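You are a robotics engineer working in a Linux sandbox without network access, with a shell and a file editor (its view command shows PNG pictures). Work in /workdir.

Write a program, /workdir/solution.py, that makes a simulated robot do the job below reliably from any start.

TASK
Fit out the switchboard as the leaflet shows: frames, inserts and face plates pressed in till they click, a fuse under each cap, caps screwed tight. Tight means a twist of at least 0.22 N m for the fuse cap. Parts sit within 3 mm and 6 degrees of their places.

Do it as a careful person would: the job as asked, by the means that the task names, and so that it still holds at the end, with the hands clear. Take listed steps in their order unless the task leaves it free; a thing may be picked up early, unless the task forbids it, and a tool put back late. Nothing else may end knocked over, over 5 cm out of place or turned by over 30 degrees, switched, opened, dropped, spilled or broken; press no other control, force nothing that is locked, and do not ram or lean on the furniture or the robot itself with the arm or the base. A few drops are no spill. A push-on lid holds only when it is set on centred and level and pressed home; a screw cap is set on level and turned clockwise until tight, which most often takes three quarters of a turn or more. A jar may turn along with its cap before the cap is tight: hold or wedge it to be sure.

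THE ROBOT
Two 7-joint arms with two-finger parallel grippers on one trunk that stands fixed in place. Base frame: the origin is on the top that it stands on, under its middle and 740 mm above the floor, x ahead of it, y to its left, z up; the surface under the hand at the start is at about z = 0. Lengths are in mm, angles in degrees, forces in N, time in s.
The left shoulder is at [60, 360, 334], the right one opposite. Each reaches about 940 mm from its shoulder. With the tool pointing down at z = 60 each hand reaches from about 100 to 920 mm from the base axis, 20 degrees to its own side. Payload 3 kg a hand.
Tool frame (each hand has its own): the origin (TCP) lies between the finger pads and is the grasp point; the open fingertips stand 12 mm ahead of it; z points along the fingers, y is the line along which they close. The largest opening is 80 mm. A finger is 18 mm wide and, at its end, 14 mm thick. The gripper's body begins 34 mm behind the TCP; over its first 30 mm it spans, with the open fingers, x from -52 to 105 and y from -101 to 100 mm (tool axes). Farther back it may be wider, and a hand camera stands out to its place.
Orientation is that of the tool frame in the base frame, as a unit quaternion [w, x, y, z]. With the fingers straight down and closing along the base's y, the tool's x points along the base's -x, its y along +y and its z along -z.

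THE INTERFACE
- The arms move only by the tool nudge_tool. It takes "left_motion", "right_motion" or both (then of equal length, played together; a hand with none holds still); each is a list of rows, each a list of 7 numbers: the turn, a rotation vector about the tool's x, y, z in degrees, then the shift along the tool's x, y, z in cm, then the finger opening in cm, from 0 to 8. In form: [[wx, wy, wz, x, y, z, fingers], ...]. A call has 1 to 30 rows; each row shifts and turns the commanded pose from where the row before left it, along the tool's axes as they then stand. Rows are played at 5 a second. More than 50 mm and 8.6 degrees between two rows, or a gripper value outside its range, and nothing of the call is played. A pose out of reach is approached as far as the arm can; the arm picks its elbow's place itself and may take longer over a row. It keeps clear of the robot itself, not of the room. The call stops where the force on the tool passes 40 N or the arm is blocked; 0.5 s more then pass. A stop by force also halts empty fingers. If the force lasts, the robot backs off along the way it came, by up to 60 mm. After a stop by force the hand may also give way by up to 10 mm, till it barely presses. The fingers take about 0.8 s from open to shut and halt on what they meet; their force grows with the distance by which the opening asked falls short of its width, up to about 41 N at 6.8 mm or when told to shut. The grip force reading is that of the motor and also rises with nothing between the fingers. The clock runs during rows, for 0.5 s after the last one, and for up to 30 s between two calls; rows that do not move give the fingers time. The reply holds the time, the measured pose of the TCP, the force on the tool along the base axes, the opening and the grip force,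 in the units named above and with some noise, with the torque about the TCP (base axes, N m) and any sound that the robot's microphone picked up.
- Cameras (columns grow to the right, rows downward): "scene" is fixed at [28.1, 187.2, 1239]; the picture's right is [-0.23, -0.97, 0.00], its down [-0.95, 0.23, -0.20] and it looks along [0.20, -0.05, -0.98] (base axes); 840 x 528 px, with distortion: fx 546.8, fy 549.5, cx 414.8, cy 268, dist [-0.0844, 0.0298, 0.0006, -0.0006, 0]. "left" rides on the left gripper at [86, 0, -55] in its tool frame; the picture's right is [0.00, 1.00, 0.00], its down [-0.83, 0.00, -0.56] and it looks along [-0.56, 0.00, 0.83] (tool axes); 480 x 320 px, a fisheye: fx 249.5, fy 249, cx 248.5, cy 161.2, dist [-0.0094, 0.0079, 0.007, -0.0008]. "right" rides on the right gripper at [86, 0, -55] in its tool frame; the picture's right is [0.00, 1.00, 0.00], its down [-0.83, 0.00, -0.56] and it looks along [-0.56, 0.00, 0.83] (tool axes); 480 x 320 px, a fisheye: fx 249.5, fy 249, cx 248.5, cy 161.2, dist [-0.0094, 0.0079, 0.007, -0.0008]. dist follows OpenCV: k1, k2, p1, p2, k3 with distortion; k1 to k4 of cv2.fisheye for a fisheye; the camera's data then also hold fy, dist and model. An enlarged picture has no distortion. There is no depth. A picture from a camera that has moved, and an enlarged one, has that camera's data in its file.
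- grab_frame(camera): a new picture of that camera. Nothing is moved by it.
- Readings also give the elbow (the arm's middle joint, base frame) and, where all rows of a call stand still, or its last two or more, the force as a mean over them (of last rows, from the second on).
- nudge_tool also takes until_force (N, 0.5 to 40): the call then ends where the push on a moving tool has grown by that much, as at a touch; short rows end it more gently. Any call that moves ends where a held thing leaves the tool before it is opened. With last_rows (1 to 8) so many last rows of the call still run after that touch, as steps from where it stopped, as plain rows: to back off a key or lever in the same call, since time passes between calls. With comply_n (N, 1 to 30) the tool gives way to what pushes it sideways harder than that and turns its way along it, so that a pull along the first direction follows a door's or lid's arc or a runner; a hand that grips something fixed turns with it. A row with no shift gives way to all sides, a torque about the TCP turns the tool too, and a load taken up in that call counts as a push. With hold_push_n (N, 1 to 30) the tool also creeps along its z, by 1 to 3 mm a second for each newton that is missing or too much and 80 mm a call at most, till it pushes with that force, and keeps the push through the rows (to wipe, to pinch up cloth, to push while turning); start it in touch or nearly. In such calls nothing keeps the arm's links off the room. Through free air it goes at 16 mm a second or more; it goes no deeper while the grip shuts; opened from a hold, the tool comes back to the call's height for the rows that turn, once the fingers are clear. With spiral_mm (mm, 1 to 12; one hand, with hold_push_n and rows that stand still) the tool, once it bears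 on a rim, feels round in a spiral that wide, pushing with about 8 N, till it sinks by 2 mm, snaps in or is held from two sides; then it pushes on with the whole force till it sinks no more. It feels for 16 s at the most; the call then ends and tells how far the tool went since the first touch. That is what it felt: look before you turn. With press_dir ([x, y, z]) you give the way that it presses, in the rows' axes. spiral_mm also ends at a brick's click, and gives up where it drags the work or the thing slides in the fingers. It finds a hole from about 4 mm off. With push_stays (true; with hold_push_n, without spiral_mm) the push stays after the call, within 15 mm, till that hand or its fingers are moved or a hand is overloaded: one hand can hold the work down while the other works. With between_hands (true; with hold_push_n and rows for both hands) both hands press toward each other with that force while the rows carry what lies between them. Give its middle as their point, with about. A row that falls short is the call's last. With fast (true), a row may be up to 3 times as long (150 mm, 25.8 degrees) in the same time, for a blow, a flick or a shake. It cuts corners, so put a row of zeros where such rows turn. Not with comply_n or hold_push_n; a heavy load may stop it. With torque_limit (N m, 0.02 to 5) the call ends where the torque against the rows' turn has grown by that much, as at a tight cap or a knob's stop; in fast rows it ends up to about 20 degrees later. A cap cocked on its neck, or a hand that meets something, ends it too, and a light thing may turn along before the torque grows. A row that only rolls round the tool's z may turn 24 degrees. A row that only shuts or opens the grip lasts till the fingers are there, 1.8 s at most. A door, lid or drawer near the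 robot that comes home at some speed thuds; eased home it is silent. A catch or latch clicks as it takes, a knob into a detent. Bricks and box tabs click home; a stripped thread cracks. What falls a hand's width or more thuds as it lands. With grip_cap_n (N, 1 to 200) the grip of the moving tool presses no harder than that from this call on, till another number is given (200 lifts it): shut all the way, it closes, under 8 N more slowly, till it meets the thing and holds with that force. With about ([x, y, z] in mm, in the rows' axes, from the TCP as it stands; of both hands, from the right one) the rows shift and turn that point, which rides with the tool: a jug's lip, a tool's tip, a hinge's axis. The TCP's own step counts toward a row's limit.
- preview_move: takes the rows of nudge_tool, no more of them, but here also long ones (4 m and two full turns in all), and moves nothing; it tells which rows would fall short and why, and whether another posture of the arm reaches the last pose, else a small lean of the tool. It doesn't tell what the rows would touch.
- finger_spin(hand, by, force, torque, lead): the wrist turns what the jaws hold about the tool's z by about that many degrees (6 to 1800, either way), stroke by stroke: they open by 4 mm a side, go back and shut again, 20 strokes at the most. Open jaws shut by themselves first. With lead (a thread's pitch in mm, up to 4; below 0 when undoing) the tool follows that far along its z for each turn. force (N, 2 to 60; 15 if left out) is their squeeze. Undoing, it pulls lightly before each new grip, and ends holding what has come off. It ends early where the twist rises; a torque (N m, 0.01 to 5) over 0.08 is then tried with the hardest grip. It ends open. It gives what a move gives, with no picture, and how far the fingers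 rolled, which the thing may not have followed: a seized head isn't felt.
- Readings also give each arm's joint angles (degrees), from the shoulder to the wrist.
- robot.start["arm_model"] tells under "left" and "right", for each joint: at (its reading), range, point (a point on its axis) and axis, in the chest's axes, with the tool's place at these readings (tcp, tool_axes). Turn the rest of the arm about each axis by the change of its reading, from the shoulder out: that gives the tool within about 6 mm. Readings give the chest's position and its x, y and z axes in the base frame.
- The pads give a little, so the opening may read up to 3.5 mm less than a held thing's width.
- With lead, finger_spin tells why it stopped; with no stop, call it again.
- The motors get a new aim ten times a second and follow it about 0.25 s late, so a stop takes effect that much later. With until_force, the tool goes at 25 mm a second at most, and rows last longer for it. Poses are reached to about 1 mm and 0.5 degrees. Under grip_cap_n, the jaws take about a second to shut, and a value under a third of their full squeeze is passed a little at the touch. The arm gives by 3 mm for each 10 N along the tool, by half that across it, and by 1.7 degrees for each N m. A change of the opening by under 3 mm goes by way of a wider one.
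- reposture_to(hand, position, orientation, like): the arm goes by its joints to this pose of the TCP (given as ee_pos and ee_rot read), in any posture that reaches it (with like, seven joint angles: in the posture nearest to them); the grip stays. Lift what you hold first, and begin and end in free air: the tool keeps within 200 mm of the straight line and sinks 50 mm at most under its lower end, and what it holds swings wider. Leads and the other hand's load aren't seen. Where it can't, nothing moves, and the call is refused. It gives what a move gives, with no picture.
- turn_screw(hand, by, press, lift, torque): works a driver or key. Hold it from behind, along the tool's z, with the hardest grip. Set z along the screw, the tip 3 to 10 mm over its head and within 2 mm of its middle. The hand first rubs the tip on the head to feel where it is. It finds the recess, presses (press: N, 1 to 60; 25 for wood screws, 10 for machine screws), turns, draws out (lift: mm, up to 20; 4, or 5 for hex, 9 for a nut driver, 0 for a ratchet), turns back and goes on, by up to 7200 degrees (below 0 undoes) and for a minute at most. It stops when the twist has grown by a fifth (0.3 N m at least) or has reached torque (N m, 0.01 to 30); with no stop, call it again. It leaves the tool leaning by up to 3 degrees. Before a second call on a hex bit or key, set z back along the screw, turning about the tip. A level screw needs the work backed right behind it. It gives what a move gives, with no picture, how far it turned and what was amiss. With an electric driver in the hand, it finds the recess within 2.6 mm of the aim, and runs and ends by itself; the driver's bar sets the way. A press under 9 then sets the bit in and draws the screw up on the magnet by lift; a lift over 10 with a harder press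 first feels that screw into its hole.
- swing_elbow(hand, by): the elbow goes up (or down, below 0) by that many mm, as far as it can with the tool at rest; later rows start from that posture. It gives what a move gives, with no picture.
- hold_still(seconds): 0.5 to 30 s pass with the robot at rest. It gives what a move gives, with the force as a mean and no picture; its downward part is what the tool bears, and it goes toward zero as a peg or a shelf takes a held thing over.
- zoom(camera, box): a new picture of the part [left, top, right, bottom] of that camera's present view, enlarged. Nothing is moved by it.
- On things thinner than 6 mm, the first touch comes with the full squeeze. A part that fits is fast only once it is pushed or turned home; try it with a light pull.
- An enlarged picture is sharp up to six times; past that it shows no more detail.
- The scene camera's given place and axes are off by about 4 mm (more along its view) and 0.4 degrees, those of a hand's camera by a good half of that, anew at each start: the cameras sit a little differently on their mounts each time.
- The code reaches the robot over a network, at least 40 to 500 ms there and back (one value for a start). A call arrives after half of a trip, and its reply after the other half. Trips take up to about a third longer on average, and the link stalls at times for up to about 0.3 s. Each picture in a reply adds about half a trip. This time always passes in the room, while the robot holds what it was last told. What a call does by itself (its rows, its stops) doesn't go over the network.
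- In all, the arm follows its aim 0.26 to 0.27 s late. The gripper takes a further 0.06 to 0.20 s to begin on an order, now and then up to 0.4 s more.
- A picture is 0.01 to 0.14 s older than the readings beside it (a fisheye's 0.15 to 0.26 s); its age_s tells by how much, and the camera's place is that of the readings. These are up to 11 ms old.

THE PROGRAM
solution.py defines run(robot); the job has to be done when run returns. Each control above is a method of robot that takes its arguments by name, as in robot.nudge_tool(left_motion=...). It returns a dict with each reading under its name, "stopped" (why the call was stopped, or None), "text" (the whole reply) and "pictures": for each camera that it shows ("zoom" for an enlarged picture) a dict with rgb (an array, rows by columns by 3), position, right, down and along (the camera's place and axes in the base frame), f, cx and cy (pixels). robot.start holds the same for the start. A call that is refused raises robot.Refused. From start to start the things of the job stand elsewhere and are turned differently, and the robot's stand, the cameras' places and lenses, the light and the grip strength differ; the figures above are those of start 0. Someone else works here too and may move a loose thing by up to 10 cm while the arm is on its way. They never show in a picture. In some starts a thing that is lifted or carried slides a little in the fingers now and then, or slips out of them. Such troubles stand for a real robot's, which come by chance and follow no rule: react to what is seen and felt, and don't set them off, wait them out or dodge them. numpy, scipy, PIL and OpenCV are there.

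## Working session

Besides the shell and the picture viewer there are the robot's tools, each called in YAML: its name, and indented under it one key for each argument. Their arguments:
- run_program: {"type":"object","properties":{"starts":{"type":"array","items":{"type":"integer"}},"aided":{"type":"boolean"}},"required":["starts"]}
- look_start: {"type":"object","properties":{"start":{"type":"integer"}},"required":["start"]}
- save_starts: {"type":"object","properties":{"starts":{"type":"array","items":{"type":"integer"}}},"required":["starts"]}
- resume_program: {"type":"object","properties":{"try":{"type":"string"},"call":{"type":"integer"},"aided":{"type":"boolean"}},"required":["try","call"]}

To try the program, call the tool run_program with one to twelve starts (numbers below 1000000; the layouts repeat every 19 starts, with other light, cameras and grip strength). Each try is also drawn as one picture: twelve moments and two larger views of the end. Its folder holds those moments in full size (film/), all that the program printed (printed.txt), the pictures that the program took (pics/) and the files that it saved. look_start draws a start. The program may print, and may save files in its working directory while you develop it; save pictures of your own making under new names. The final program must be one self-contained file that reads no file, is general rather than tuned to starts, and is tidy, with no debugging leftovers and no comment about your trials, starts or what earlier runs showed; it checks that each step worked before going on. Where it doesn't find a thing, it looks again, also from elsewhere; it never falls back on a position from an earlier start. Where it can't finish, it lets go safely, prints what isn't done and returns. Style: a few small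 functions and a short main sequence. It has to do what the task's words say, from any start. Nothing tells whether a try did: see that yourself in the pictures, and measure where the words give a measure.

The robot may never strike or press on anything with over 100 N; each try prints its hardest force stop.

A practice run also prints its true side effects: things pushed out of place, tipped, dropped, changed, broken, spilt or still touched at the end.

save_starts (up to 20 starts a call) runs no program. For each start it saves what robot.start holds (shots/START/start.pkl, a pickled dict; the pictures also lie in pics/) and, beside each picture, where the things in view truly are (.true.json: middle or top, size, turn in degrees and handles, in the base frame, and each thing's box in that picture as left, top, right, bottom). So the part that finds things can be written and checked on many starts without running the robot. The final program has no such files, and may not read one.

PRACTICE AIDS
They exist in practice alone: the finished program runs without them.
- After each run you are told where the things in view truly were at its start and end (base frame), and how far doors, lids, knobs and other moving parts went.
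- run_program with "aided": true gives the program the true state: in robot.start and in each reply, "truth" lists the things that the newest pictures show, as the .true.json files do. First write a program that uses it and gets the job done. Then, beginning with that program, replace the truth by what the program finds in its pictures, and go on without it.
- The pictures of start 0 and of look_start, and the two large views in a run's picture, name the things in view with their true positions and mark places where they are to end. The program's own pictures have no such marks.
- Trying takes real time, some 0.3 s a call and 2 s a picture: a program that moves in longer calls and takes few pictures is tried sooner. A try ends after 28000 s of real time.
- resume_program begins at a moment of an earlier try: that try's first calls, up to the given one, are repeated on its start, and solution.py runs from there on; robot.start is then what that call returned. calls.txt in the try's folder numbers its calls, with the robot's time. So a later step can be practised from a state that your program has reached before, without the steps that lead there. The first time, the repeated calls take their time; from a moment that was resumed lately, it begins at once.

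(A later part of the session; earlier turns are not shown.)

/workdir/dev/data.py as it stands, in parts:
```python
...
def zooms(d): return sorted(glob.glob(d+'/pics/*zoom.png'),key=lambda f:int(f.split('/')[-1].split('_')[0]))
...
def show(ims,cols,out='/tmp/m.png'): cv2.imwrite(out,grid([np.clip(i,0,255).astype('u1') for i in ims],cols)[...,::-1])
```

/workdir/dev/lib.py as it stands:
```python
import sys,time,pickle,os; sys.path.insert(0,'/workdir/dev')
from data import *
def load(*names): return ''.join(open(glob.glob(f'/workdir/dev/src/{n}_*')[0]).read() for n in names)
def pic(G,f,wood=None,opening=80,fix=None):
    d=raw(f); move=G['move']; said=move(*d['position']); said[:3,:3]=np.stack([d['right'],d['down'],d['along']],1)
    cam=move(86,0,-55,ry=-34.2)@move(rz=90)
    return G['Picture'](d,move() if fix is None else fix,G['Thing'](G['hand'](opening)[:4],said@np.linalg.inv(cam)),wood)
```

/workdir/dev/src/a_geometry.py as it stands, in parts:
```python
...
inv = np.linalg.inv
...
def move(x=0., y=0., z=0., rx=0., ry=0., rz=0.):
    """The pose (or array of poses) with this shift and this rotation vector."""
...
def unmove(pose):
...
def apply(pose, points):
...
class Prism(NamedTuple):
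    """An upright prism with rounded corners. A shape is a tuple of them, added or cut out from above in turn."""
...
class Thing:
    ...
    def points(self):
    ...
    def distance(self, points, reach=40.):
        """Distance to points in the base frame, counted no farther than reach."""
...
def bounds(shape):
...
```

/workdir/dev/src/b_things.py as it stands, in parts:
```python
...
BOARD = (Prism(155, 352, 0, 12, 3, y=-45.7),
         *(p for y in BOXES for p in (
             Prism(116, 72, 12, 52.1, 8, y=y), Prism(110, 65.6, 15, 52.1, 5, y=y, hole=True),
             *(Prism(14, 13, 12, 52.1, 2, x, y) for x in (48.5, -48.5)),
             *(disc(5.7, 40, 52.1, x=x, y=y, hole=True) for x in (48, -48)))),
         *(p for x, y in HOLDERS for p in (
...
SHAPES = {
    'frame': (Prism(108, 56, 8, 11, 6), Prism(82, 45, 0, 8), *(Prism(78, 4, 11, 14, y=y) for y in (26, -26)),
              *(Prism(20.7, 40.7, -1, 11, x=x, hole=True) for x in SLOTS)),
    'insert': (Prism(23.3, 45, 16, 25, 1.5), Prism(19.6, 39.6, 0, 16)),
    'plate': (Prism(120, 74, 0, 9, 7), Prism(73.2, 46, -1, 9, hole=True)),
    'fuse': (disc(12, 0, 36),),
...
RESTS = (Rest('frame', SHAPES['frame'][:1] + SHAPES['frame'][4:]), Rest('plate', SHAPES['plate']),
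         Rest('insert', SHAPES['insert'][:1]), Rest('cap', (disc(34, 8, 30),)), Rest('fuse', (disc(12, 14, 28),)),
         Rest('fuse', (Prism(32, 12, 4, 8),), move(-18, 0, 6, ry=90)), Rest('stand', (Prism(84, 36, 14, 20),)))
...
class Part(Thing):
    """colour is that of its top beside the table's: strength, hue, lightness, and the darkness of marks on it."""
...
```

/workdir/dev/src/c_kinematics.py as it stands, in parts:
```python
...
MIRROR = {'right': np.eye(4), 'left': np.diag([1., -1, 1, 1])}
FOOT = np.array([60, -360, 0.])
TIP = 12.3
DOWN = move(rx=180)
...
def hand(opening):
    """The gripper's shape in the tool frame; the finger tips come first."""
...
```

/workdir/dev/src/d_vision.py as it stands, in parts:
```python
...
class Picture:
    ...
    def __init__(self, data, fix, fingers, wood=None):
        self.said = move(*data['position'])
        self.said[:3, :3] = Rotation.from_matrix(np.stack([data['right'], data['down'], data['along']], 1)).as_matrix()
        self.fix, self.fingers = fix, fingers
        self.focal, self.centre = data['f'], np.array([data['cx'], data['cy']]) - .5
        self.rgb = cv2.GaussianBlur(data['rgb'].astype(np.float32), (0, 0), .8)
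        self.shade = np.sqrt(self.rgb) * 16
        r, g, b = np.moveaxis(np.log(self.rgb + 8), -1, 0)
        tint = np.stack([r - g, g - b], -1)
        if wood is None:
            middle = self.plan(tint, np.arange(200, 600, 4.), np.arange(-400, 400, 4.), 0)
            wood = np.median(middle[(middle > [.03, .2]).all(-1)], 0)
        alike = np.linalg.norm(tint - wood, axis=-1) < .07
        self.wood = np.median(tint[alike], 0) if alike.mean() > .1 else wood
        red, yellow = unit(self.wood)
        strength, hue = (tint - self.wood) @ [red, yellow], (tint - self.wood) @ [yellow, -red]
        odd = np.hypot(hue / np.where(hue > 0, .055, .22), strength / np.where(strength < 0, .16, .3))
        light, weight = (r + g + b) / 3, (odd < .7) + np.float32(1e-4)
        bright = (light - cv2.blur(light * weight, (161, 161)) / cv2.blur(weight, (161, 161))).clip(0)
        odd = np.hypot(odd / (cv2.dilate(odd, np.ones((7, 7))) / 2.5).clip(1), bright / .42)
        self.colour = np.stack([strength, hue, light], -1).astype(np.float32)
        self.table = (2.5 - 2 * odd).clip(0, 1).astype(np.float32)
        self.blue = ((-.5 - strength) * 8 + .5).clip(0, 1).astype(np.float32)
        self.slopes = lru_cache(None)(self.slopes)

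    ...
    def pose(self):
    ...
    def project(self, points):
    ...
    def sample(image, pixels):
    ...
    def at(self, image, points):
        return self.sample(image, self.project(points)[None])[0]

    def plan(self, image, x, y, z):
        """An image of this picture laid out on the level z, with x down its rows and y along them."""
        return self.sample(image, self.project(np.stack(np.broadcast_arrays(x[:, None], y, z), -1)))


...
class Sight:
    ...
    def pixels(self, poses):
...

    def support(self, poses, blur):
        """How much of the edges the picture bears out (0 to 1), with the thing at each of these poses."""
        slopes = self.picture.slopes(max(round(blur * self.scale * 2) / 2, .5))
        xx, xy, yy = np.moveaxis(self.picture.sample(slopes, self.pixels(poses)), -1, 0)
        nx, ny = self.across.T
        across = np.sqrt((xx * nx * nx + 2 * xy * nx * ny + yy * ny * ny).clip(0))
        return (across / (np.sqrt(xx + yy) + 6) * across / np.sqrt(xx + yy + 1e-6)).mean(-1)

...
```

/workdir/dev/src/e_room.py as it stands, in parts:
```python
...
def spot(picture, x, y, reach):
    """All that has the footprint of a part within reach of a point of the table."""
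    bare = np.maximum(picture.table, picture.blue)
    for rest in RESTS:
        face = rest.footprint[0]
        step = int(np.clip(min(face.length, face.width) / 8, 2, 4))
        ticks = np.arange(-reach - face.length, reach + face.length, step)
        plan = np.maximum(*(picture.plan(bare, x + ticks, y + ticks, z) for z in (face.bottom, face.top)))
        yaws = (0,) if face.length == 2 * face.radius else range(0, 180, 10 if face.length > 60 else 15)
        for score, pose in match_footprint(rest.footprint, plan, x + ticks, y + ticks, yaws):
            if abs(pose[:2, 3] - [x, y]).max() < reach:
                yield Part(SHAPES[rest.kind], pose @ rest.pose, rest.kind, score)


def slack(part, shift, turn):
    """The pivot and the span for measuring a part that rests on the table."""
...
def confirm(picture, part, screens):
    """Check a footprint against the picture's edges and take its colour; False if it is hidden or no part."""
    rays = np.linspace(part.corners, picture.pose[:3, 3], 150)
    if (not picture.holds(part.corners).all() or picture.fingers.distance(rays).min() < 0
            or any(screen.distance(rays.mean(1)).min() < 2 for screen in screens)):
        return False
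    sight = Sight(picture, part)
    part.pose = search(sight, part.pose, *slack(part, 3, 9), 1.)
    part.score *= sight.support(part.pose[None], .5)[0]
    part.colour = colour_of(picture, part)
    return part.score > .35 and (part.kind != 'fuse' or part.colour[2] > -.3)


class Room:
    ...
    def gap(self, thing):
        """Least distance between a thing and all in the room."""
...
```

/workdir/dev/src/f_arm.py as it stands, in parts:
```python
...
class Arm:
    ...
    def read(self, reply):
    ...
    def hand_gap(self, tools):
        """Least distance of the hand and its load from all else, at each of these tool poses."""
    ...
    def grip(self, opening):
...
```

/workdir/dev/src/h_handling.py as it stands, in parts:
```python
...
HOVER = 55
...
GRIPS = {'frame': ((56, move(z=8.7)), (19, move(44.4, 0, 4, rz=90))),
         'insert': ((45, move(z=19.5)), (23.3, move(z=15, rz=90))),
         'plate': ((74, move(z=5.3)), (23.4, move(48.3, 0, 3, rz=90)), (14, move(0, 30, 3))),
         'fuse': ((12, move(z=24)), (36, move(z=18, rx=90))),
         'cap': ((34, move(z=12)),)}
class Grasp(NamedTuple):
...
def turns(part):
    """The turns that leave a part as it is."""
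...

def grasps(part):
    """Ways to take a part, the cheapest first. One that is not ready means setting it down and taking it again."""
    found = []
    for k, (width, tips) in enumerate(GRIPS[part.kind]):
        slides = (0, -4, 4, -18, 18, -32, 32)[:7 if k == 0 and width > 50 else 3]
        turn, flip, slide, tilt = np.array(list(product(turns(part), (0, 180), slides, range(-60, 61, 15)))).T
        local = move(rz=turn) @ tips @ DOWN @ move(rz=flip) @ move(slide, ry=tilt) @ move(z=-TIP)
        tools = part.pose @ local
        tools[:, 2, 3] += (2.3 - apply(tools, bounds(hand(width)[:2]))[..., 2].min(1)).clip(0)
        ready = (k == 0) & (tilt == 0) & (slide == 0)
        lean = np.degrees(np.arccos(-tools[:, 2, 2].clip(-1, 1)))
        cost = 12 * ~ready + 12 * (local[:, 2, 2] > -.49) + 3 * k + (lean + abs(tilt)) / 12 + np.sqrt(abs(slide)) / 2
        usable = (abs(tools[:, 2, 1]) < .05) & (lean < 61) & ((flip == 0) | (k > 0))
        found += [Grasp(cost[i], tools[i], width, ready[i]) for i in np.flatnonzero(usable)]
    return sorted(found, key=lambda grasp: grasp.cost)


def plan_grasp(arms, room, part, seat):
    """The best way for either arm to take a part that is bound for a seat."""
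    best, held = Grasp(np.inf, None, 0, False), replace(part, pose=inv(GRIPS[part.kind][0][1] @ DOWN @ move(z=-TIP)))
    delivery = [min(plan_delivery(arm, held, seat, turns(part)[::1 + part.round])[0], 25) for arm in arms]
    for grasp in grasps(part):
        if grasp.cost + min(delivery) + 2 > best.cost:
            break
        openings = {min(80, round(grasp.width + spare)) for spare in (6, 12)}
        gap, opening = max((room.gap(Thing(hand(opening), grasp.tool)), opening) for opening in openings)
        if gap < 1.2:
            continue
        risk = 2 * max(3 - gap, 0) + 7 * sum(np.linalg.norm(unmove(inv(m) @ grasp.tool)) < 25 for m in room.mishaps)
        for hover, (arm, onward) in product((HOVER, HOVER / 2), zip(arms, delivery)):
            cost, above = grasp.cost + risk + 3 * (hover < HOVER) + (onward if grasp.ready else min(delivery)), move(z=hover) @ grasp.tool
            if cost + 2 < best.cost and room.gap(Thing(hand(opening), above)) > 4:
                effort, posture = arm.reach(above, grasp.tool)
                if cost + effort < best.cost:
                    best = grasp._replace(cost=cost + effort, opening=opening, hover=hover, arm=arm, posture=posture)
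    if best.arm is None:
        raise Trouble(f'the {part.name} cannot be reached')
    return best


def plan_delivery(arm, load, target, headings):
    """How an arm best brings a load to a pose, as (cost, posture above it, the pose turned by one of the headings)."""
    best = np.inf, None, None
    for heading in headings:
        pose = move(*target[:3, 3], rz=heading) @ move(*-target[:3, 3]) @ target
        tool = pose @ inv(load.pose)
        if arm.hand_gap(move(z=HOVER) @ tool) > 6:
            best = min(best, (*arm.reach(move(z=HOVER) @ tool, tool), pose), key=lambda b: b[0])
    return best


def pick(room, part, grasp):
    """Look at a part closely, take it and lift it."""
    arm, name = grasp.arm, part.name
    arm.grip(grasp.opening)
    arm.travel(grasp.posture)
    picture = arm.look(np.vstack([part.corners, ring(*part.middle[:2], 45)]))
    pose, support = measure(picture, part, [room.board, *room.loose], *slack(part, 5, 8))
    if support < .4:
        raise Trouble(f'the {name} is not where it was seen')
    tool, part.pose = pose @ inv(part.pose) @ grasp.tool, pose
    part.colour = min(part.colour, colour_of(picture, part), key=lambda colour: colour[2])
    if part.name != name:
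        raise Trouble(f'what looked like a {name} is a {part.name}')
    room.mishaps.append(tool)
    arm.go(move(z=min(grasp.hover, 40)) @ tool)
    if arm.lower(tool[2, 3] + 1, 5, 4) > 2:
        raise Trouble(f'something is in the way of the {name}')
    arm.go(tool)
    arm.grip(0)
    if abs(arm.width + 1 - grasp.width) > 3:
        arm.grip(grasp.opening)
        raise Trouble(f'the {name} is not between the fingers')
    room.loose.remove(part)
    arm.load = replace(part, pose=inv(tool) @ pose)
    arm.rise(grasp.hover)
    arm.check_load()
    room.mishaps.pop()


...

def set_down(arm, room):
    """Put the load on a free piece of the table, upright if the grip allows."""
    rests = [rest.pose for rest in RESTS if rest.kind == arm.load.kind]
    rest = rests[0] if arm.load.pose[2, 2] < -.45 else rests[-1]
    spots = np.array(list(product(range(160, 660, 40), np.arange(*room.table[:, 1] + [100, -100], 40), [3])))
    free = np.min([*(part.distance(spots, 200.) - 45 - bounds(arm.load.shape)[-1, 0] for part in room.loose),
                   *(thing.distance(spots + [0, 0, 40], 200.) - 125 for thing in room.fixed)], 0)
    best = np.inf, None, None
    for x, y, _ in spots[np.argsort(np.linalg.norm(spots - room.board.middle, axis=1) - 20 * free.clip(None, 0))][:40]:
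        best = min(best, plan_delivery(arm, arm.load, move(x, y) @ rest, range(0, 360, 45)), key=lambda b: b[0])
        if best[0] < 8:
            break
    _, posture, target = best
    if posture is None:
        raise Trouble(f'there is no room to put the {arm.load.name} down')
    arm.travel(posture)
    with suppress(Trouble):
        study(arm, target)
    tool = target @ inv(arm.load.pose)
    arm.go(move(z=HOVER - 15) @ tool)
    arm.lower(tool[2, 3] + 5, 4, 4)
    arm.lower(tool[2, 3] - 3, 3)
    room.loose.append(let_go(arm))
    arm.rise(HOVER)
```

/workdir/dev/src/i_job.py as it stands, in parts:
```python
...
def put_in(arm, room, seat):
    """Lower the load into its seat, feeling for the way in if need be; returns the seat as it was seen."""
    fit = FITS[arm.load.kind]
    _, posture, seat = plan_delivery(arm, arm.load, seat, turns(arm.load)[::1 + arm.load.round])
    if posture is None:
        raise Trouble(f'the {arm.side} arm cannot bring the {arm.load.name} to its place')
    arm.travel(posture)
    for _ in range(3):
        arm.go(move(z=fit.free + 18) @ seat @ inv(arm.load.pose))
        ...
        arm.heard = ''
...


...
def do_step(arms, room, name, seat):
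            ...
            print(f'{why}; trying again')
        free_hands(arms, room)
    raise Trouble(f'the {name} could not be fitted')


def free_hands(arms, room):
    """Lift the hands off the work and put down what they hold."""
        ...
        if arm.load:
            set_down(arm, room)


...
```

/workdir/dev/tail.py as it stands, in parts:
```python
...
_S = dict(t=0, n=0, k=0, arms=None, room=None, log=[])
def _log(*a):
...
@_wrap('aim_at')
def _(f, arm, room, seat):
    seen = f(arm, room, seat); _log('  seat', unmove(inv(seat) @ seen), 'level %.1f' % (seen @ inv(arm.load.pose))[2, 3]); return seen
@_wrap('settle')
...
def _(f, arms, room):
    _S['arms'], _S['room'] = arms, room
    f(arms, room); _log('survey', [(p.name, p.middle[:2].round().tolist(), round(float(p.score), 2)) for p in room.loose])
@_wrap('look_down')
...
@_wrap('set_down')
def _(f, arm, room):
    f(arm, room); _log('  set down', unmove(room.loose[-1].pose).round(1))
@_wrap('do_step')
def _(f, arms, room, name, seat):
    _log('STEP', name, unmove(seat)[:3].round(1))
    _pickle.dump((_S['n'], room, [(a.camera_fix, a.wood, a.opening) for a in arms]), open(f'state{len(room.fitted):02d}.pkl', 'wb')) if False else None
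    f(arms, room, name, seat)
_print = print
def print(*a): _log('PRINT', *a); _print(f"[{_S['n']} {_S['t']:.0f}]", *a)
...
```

View /tmp/m.png

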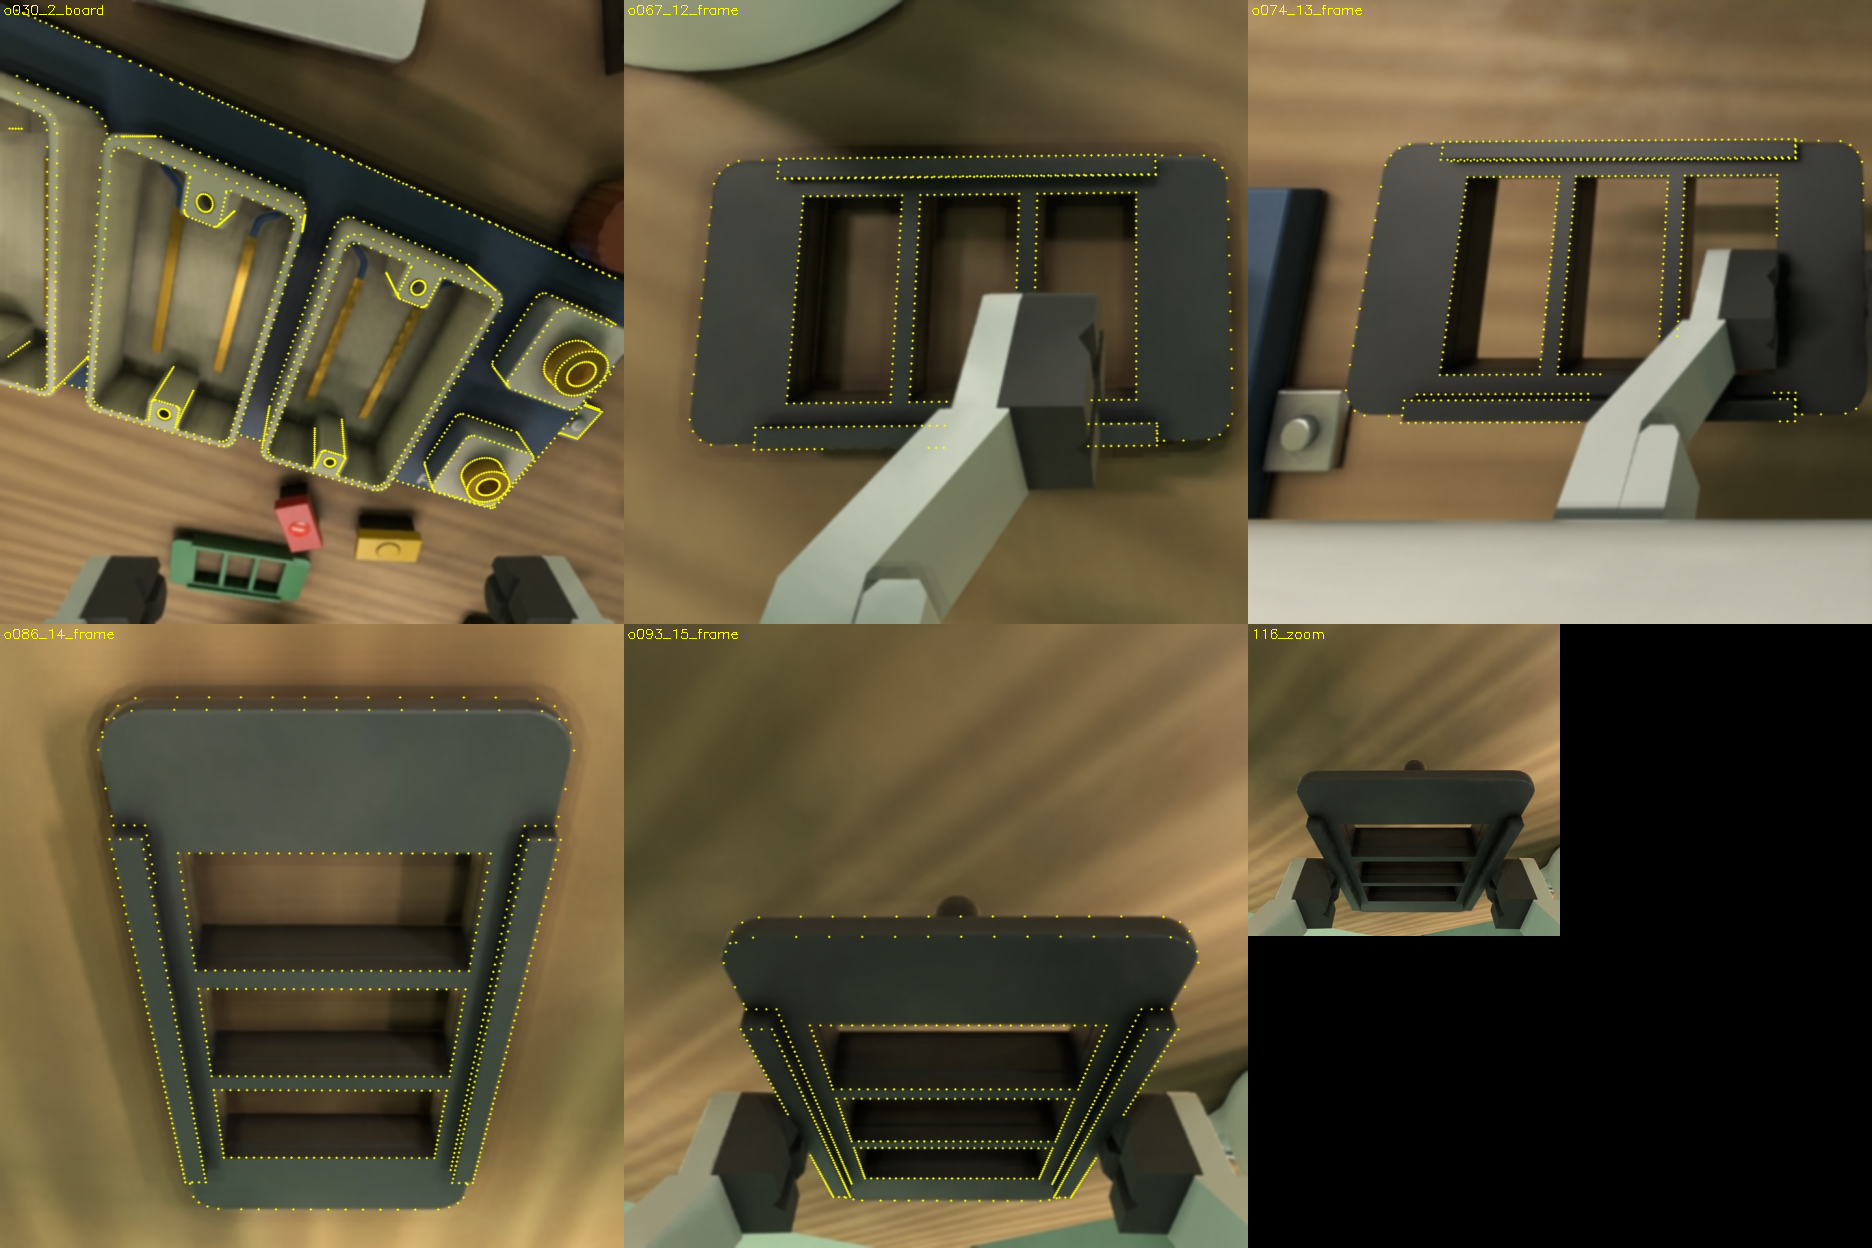

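```bash
cd /workdir; head -14 runs/017_start40/calls.txt | cut -c1-150; tail -2 runs/017_start40/calls.txt | cut -c1-150; python - <<'E'
p='dev/src/d_vision.py'; s=open(p).read()
s=s.replace('''    def support(self, poses, blur):
        """How much of the edges the picture bears out (0 to 1), with the thing at each of these poses."""
''','''    def support(self, poses, blur):
        """How much of the edges the picture bears out (0 to 1), with the thing at each of these poses."""
        some = slice(None, None, len(self.points) // 160 + 1)
''')
s=s.replace("self.picture.sample(slopes, self.pixels(poses))","self.picture.at(slopes, apply(poses, self.points[some]))")
s=s.replace("nx, ny = self.across.T","nx, ny = self.across[some].T.astype(np.float32)")
s=s.replace('''        return self.sample(image, self.project(points)[None])[0]
''','''        return self.sample(image, self.project(points)[None])[0] if points.ndim == 2 else self.sample(image, self.project(points))
''')
s=s.replace("return self.sample(image, self.project(np.stack(np.broadcast_arrays(x[:, None], y, z), -1)))","return self.at(image, np.stack(np.broadcast_arrays(x[:, None], y, z), -1))")
open(p,'w').write(s)

p='dev/src/h_handling.py'; s=open(p).read()
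s=s.replace('''def grasps(part):''','''def fitting_grip(part):
    """The tool's pose on a part that is ready to be fitted."""
    return GRIPS[part.kind][0][1] @ DOWN @ move(z=-TIP)


def grasps(part):''')
s=s.replace('''    best, held = Grasp(np.inf, None, 0, False), replace(part, pose=inv(GRIPS[part.kind][0][1] @ DOWN @ move(z=-TIP)))
    delivery = [min(plan_delivery(arm, held, seat, turns(part)[::1 + part.round])[0], 25) for arm in arms]
''','''    best, delivery = Grasp(np.inf, None, 0, False), [min(upright_cost(arm, part, seat), 25) for arm in arms]
''')
s=s.replace('''def plan_grasp(''','''def upright_cost(arm, part, pose):
    """The cost for an arm of having a part at this pose in the fitting grip."""
    return plan_delivery(arm, replace(part, pose=inv(fitting_grip(part))), pose, turns(part)[::1 + 2 * part.round])[0]


def plan_grasp(''')
s=s.replace("        if arm.hand_gap(move(z=HOVER) @ tool) > 6:","        if arm.room.gap(Thing(hand(80)[4:], tool)) > 2:")
a=s.index("def set_down("); b=s.index("    _, posture, target = best")
s=s[:a]+'''def set_down(arm, room, seat):
    """Put the load on a free piece of the table, upright if the grip allows, where it is easily taken to a seat."""
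    load, rests = arm.load, [rest.pose for rest in RESTS if rest.kind == arm.load.kind]
    rest = rests[0] if load.pose[2, 2] < -.45 else rests[-1]
    fitter = min((arm, arm.other), key=lambda a: upright_cost(a, load, seat))
    spots = np.array(list(product(range(160, 660, 40), np.arange(*room.table[:, 1] + [100, -100], 40), [3])))
    free = np.min([*(part.distance(spots, 200.) - 30 - bounds(load.shape)[-1, 0] for part in room.loose),
                   *(thing.distance(spots + [0, 0, 40], 200.) - 25 - bounds(load.shape)[-1, 0] for thing in room.fixed)], 0)
    away = [np.linalg.norm(spots - apply(MIRROR[a.side], FOOT[None]), axis=1) for a in (arm, fitter)]
    order = np.argsort(np.max(np.abs(np.subtract(away, 520)), 0) - 2 * free.clip(None, 40) - 20 * free.clip(None, 0))
    best = np.inf, None, None
    for n, ((x, y, _), heading) in enumerate(product(spots[order[:30]], (90, 0, 45, 135))):
        if best[0] < 10 + n / 3:
            break
        cost, posture, target = plan_delivery(arm, load, move(x, y) @ rest, (heading, heading + 180))
        if cost < best[0]:
            cost += min(upright_cost(fitter, load, move(x, y, rz=heading)), 50)
            best = min(best, (cost, posture, target), key=lambda b: b[0])
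'''+s[b:]
s=s.replace("*slack(part, 5, 8))","*slack(part, 7, 8))")
open(p,'w').write(s)
p='dev/src/i_job.py'; s=open(p).read()
s=s.replace("def free_hands(arms, room):","def free_hands(arms, room, seat):").replace("set_down(arm, room)","set_down(arm, room, seat)")
s=s.replace("        free_hands(arms, room)\n    raise","        free_hands(arms, room, seat)\n    raise").replace("        free_hands(arms, room)\n        for arm","        free_hands(arms, room, room.board and room.board.pose)\n        for arm")
s=s.replace("[::1 + arm.load.round]","[::1 + 2 * arm.load.round]")
open(p,'w').write(s)

p='dev/tail.py'; s=open(p).read()
s=s.replace("def _(f, arm, room):\n    f(arm, room);","def _(f, arm, room, seat):\n    f(arm, room, seat);")
s=s.replace("""    _pickle.dump((_S['n'], room, [(a.camera_fix, a.wood, a.opening) for a in arms]), open(f'state{len(room.fitted):02d}.pkl', 'wb')) if False else None
""","""    plain = lambda ps: [(p.kind, p.pose, p.score, p.colour) for p in ps]
    _pickle.dump(dict(n=_S['n'], t=_S['t'], fixed=[([tuple(q) for q in t.shape], t.pose) for t in room.fixed], table=room.table, floor=room.floor, loose=plain(room.loose), fitted=plain(room.fitted),
        trail=room.trail, arms=[(a.camera_fix, a.wood, a.opening) for a in arms]), open(f'state{len(room.fitted):02d}.pkl', 'wb'))
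""")
s=s.replace("""    f(arms, room); _log('survey',""","""    if arms[0].robot.start['time_s'] > 0:
        d = _pickle.load(open('/workdir/resume.pkl', 'rb')); _S['n'] = d['n']
        room.fixed[3:] = [Thing(tuple(Prism(*q) for q in s), p) for s, p in d['fixed'][3:]]; room.board = room.fixed[5]; room.board.shape = BOARD
        room.table, room.floor, room.trail = d['table'], d['floor'], d['trail']
        room.loose, room.fitted = ([Part(SHAPES[k], p, k, s, c) for k, p, s, c in d[key]] for key in ('loose', 'fitted'))
        for a, v in zip(arms, d['arms']): a.camera_fix, a.wood, a.opening = v
        _S['skip'] = len(room.fitted)
    else: f(arms, room)
    _log('survey',""")
s=s.replace("""    _log('STEP',""","""    if _S.get('skip'): _S['skip'] -= 1; return
    _log('STEP',""")
open(p,'w').write(s)
E
cat > dev/res <<'E'
#!/bin/bash
# res RUN STEP : prepare resume
cp /workdir/runs/$1*/state$2.pkl /workdir/resume.pkl; python -c "
import pickle; d=pickle.load(open('/workdir/resume.pkl','rb')); print(d['n'],d['t'])"
E
chmod +x dev/res; dev/build
cat > /tmp/v.py <<'E'
from lib import *
exec(load(*'abcde'))
z=zooms('/workdir/runs/017_start40'); w=pic(globals(),z[0]).wood
p=pic(globals(),z[23],w,fix=move(-0.86,-1.18,1.91,-0.09,-0.26,0.3)); print(z[23],p.pose[:3,3])
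t=np.arange(-90,90.,.5)
show([p.rgb,p.plan(p.rgb,281+t,415+t,8),p.plan(p.table,281+t,415+t,8)*255],3)
for q in spot(p,281,415,30): print(q.kind,unmove(q.pose),q.score)
E
dev/py /tmp/v.py
```

```text
1 1.6 s nudge_tool
2 3.3 s nudge_tool
3 5.7 s reposture_to
4 8.2 s reposture_to
5 8.3 s zoom
6 8.7 s zoom
7 11.2 s reposture_to
8 11.3 s zoom
9 14.1 s reposture_to
10 14.2 s zoom
11 17.3 s reposture_to
12 19.2 s reposture_to
13 19.3 s zoom
14 22.2 s reposture_to
225 488.1 s reposture_to
226 490.1 s reposture_to
1260 solution.py
/workdir/runs/017_start40/pics/102_zoom.png [279.85 414.54 347.38]
frame [279. 417.   0.   0.   0.  90.] 0.67796075
plate [275. 413.   0.   0.   0.  90.] 0.66440326
fuse [303.   383.     6.   -69.28  69.28  69.28] 0.50266767
```

View /tmp/m.png

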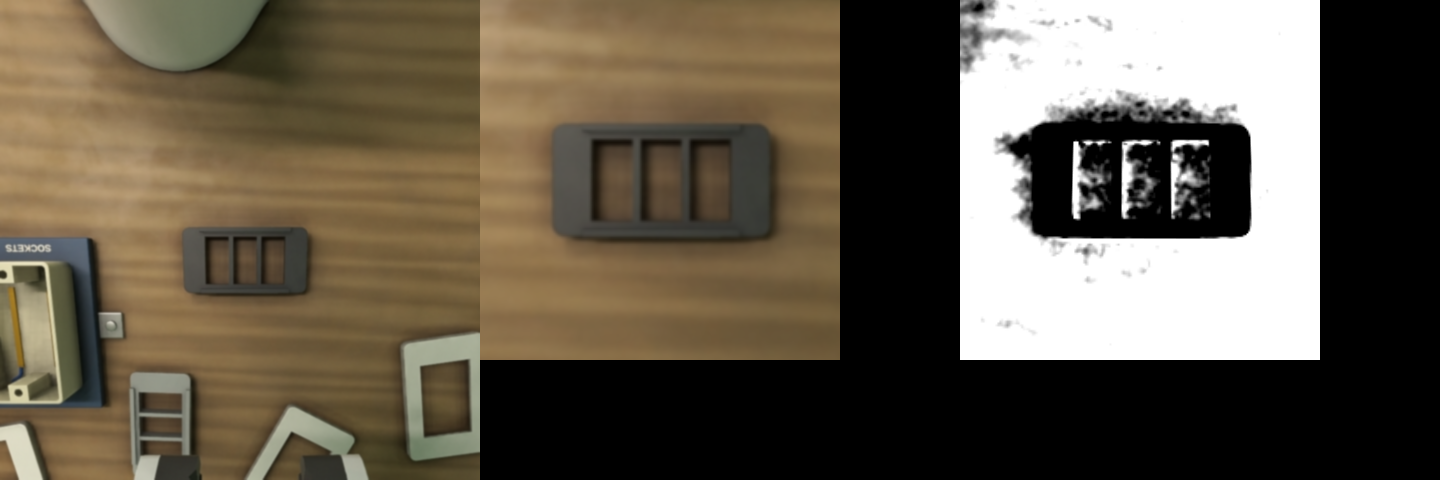

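```bash
cd /workdir; python - <<'E'
p='dev/src/d_vision.py'; s=open(p).read()
s=s.replace("np.where(hue > 0, .055, .22)","np.where(hue > 0, .1, .22)")
s=s.replace("        self.blue =","        self.red = ((hue - .03) / .04).clip(0, 1).astype(np.float32)\n        self.blue =")
open(p,'w').write(s)
p='dev/src/e_room.py'; s=open(p).read()
s=s.replace("""    bare = np.maximum(picture.table, picture.blue)
    for rest in RESTS:
        face = rest.footprint[0]
""","""    for rest in RESTS:
        face = rest.footprint[0]
        bare = 1 - picture.red if rest.kind == 'stand' else np.maximum(picture.table, picture.blue)
""")
s=s.replace("*slack(part, 3, 9), 1.)","*slack(part, 4, 9), 1.)")
open(p,'w').write(s)
E
dev/build
```

```text
1261 solution.py
```

run_program:
  starts: [40]

```text
start 40: the program ran to its end; ended at 143 s after 73 calls; force stops 0; side effects: none; picture: runs/018_start40/film.png
truly, at the start (base frame, mm): cartridge fuse middle [399.0, -197.0, 18.0], turned -97.0 degrees; cartridge fuse middle [292.0, -184.0, 18.0], turned 59.0 degrees; socket insert middle [341.0, -291.0, 13.0], turned 100.0 degrees; socket insert middle [188.0, -189.0, 13.0], turned 86.0 degrees; socket insert middle [445.0, -290.0, 13.0], turned 45.0 degrees; face plate middle [481.0, 151.0, 5.0], turned 10.0 degrees; grey mounting frame middle [437.0, 334.0, 7.0], turned -92.0 degrees; switch insert middle [423.0, -431.0, 13.0], turned 175.0 degrees; pilot lamp middle [210.0, 46.0, 13.0], turned 33.0 degrees; switch insert middle [481.0, -384.0, 13.0], turned -172.0 degrees; face plate middle [486.0, 463.0, 5.0], turned -118.0 degrees; green mounting frame middle [131.0, 70.0, 7.0], turned -173.0 degrees; blank insert middle [501.0, 15.0, 13.0],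 turned -135.0 degrees; bell push middle [212.0, -21.0, 13.0], turned 107.0 degrees; blank insert middle [124.0, -167.0, 13.0], turned 98.0 degrees; face plate middle [410.0, 606.0, 5.0], turned -81.0 degrees
truly, at the end (base frame, mm): cartridge fuse middle [399.0, -197.0, 18.0], turned -97.0 degrees; cartridge fuse middle [292.0, -184.0, 18.0], turned 59.0 degrees; black mounting frame middle [244.0, 426.0, 7.0], turned -6.0 degrees; socket insert middle [341.0, -291.0, 13.0], turned 100.0 degrees; socket insert middle [188.0, -189.0, 13.0], turned 86.0 degrees; socket insert middle [445.0, -290.0, 13.0], turned 45.0 degrees; face plate middle [481.0, 151.0, 5.0], turned 10.0 degrees; grey mounting frame middle [437.0, 334.0, 7.0], turned -92.0 degrees; switch insert middle [423.0, -431.0, 13.0], turned 175.0 degrees; pilot lamp middle [210.0, 46.0, 13.0], turned 33.0 degrees; switch insert middle [481.0, -384.0, 13.0], turned -172.0 degrees; face plate middle [486.0, 463.0, 5.0], turned -118.0 degrees; green mounting frame middle [131.0, 70.0, 7.0], turned -173.0 degrees; blank insert middle [501.0, 15.0, 13.0], turned -135.0 degrees; bell push middle [212.0, -21.0, 13.0], turned 107.0 degrees; blank insert middle [124.0, -167.0, 13.0], turned 98.0 degrees
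[72 140] Stopped: the black frame slipped out of the fingers. Not fitted: black frame, grey frame, green frame, socket, socket, socket, switch, pilot lamp, switch, blank, bell push, blank, plate, plate, plate, fuse, fuse, cap, cap.
fitted 0 calls 73 sim 142.7 real 118 cpu 38
```

```bash
cd /workdir; ls; ls runs; wc -l dev/src/*; cat dev/build; cat dev/res; cat dev/tail.py
```

```text
dev
pics
runs
shots
solution.py
start0
002_start2
003_start2
004_start2
005_start2
006_start2
007_start2
008_start14
009_start2
010_start2
011_start2
012_start2
013_start2
014_start22
014_start9
015_start19
015_start20
015_start21
015_start23
015_start24
015_start25
015_start26
015_start27
015_start29
016_start30
016_start31
016_start32
016_start33
016_start34
016_start35
016_start36
016_start37
017_start40
018_start40
  153 dev/src/a_geometry.py
   63 dev/src/b_things.py
   79 dev/src/c_kinematics.py
  193 dev/src/d_vision.py
  120 dev/src/e_room.py
  161 dev/src/f_arm.py
  106 dev/src/g_looking.py
  166 dev/src/h_handling.py
  130 dev/src/i_job.py
 1171 total
#!/bin/bash
cd /workdir; cat dev/src/[a-i]_*.py > solution.py; [ "$1" = final ] || cat dev/tail.py >> solution.py; python -m pyflakes solution.py 2>/dev/null; python -c "import solution" && wc -l solution.py
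#!/bin/bash
# res RUN STEP : prepare resume
cp /workdir/runs/$1*/state$2.pkl /workdir/resume.pkl; python -c "
import pickle; d=pickle.load(open('/workdir/resume.pkl','rb')); print(d['n'],d['t'])"


# ================================================================ DEV TAIL
import time as _time, pickle as _pickle, traceback as _tb
np.set_printoptions(precision=2, suppress=True, linewidth=200)
_S = dict(t=0, n=0, k=0, arms=None, room=None, log=[])
def _log(*a):
    _S['log'].append(f"[{_S['n']:3d} {_S['t']:6.1f}] " + ' '.join(str(x) for x in a))
    open('log.txt', 'w').write('\n'.join(_S['log']) + '\n')
class _Robot:
    def __init__(s, r): s.r = r; s.start = r.start; s.Refused = r.Refused
    def __getattr__(s, name):
        def call(**k):
            try: r = getattr(s.r, name)(**k)
            except s.r.Refused as e:
                _S['n'] += 1; _log('REFUSED', name, e); raise
            _S['n'] += 1; _S['t'] = r.get('time_s', _S['t'])
            side = k.get('hand') or ('left' if 'left_motion' in k else 'right')
            extra = [l for l in r['text'].split('\n') if l and not l.startswith(('left_', 'right_', 'left joint', 'right joint', 'chest', 'time_s', 'head', 'stops so', 'stopped'))]
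            if name != 'zoom' and (r['stopped'] or extra or k.get('until_force')):
                _log('   ', name, side, {a: b for a, b in k.items() if a in ('until_force', 'spiral_mm', 'by')}, np.array(r[side + '_ee_pos']), 'F', r[side + '_contact_force'], 'w', r[side + '_grip_width'], (r['stopped'] or '')[:70], [e[:150] for e in extra])
            return r
        return call
def _overlay(tag, picture, pairs):
    im = cv2.resize(picture.rgb, None, fx=2, fy=2).clip(0, 255).astype('u1')[..., ::-1].copy()
    for sight, pose, col in pairs:
        for u in sight.pixels(pose): cv2.circle(im, tuple(((u + .5) * 2 * 16 - 8).round().astype(int).tolist()), 20, col, -1, cv2.LINE_AA, 4)
    _S['k'] += 1; cv2.imwrite(f"o{_S['n']:03d}_{_S['k']}_{tag}.jpg", im)
def _wrap(name):
    def deco(f):
        inner = globals()[name]; globals()[name] = lambda *a, **k: f(inner, *a, **k)
    return deco
@_wrap('measure')
def _(f, picture, thing, others, pivot, span):
    pose, sup = f(picture, thing, others, pivot, span)
    _log('  measure', getattr(thing, 'name', 'board'), unmove(inv(pivot) @ pose @ inv(thing.pose) @ pivot), 'sup %.2f' % sup)
    s = Sight(picture, Thing(thing.shape, pose), others)
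    if len(s.points): _overlay(getattr(thing, 'kind', 'board'), picture, [(s, pose, (0, 255, 255))])
    return pose, sup
@_wrap('aim_at')
def _(f, arm, room, seat):
    seen = f(arm, room, seat); _log('  seat', unmove(inv(seat) @ seen), 'level %.1f' % (seen @ inv(arm.load.pose))[2, 3]); return seen
@_wrap('settle')
def _(f, sights, poses, pivot, spread):
    m = f(sights, poses, pivot, spread)
    if spread[2] == .7: _overlay('seat', sights[0].picture, [(s, m @ p, (255, 0, 255)) for s, p in zip(sights, poses)])
    return m
@_wrap('calibrate')
def _(f, arm, board):
    f(arm, board); _log('calibrated', arm.side, unmove(arm.camera_fix), unmove(board.pose))
@_wrap('survey')
def _(f, arms, room):
    _S['arms'], _S['room'] = arms, room
    if arms[0].robot.start['time_s'] > 0:
        d = _pickle.load(open('/workdir/resume.pkl', 'rb')); _S['n'] = d['n']
        room.fixed[3:] = [Thing(tuple(Prism(*q) for q in s), p) for s, p in d['fixed'][3:]]; room.board = room.fixed[5]; room.board.shape = BOARD
        room.table, room.floor, room.trail = d['table'], d['floor'], d['trail']
        room.loose, room.fitted = ([Part(SHAPES[k], p, k, s, c) for k, p, s, c in d[key]] for key in ('loose', 'fitted'))
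        for a, v in zip(arms, d['arms']): a.camera_fix, a.wood, a.opening = v
        _S['skip'] = len(room.fitted)
    else: f(arms, room)
    _log('survey', [(p.name, p.middle[:2].round().tolist(), round(float(p.score), 2)) for p in room.loose])
@_wrap('look_down')
def _(f, arms, x, y, h, r):
    p = f(arms, x, y, h, r); _log('  look', round(x), round(y), None if p is None else p.pose[:3, 3].round()); return p
@_wrap('find')
def _(f, arms, room, name, cost):
    p = f(arms, room, name, cost); _log('found', p.name, unmove(p.pose).round(1), 'score %.2f' % p.score, np.array(p.colour)); return p
@_wrap('plan_grasp')
def _(f, *a):
    g = f(*a); _log('  grasp', g.arm.side, 'cost %.0f' % g.cost, 'w', g.width, g.opening, 'ready' if g.ready else 'STAGE', 'z', g.tool[:3, 2], 'hover', g.hover, g.posture.round()); return g
@_wrap('set_down')
def _(f, arm, room, seat):
    f(arm, room, seat); _log('  set down', unmove(room.loose[-1].pose).round(1))
@_wrap('do_step')
def _(f, arms, room, name, seat):
    if _S.get('skip'): _S['skip'] -= 1; return
    _log('STEP', name, unmove(seat)[:3].round(1))
    plain = lambda ps: [(p.kind, p.pose, p.score, p.colour) for p in ps]
    _pickle.dump(dict(n=_S['n'], t=_S['t'], fixed=[([tuple(q) for q in t.shape], t.pose) for t in room.fixed], table=room.table, floor=room.floor, loose=plain(room.loose), fitted=plain(room.fitted),
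        trail=room.trail, arms=[(a.camera_fix, a.wood, a.opening) for a in arms]), open(f'state{len(room.fitted):02d}.pkl', 'wb'))
    f(arms, room, name, seat)
_print = print
def print(*a): _log('PRINT', *a); _print(f"[{_S['n']} {_S['t']:.0f}]", *a)
@_wrap('run')
def _(f, robot):
    t = _time.time()
    try: f(_Robot(robot))
    except Exception: _log(_tb.format_exc()); raise
    _print('fitted', len(_S['room'].fitted), 'calls', _S['n'], 'sim', _S['t'], 'real', round(_time.time() - t), 'cpu', round(_time.process_time()))
```

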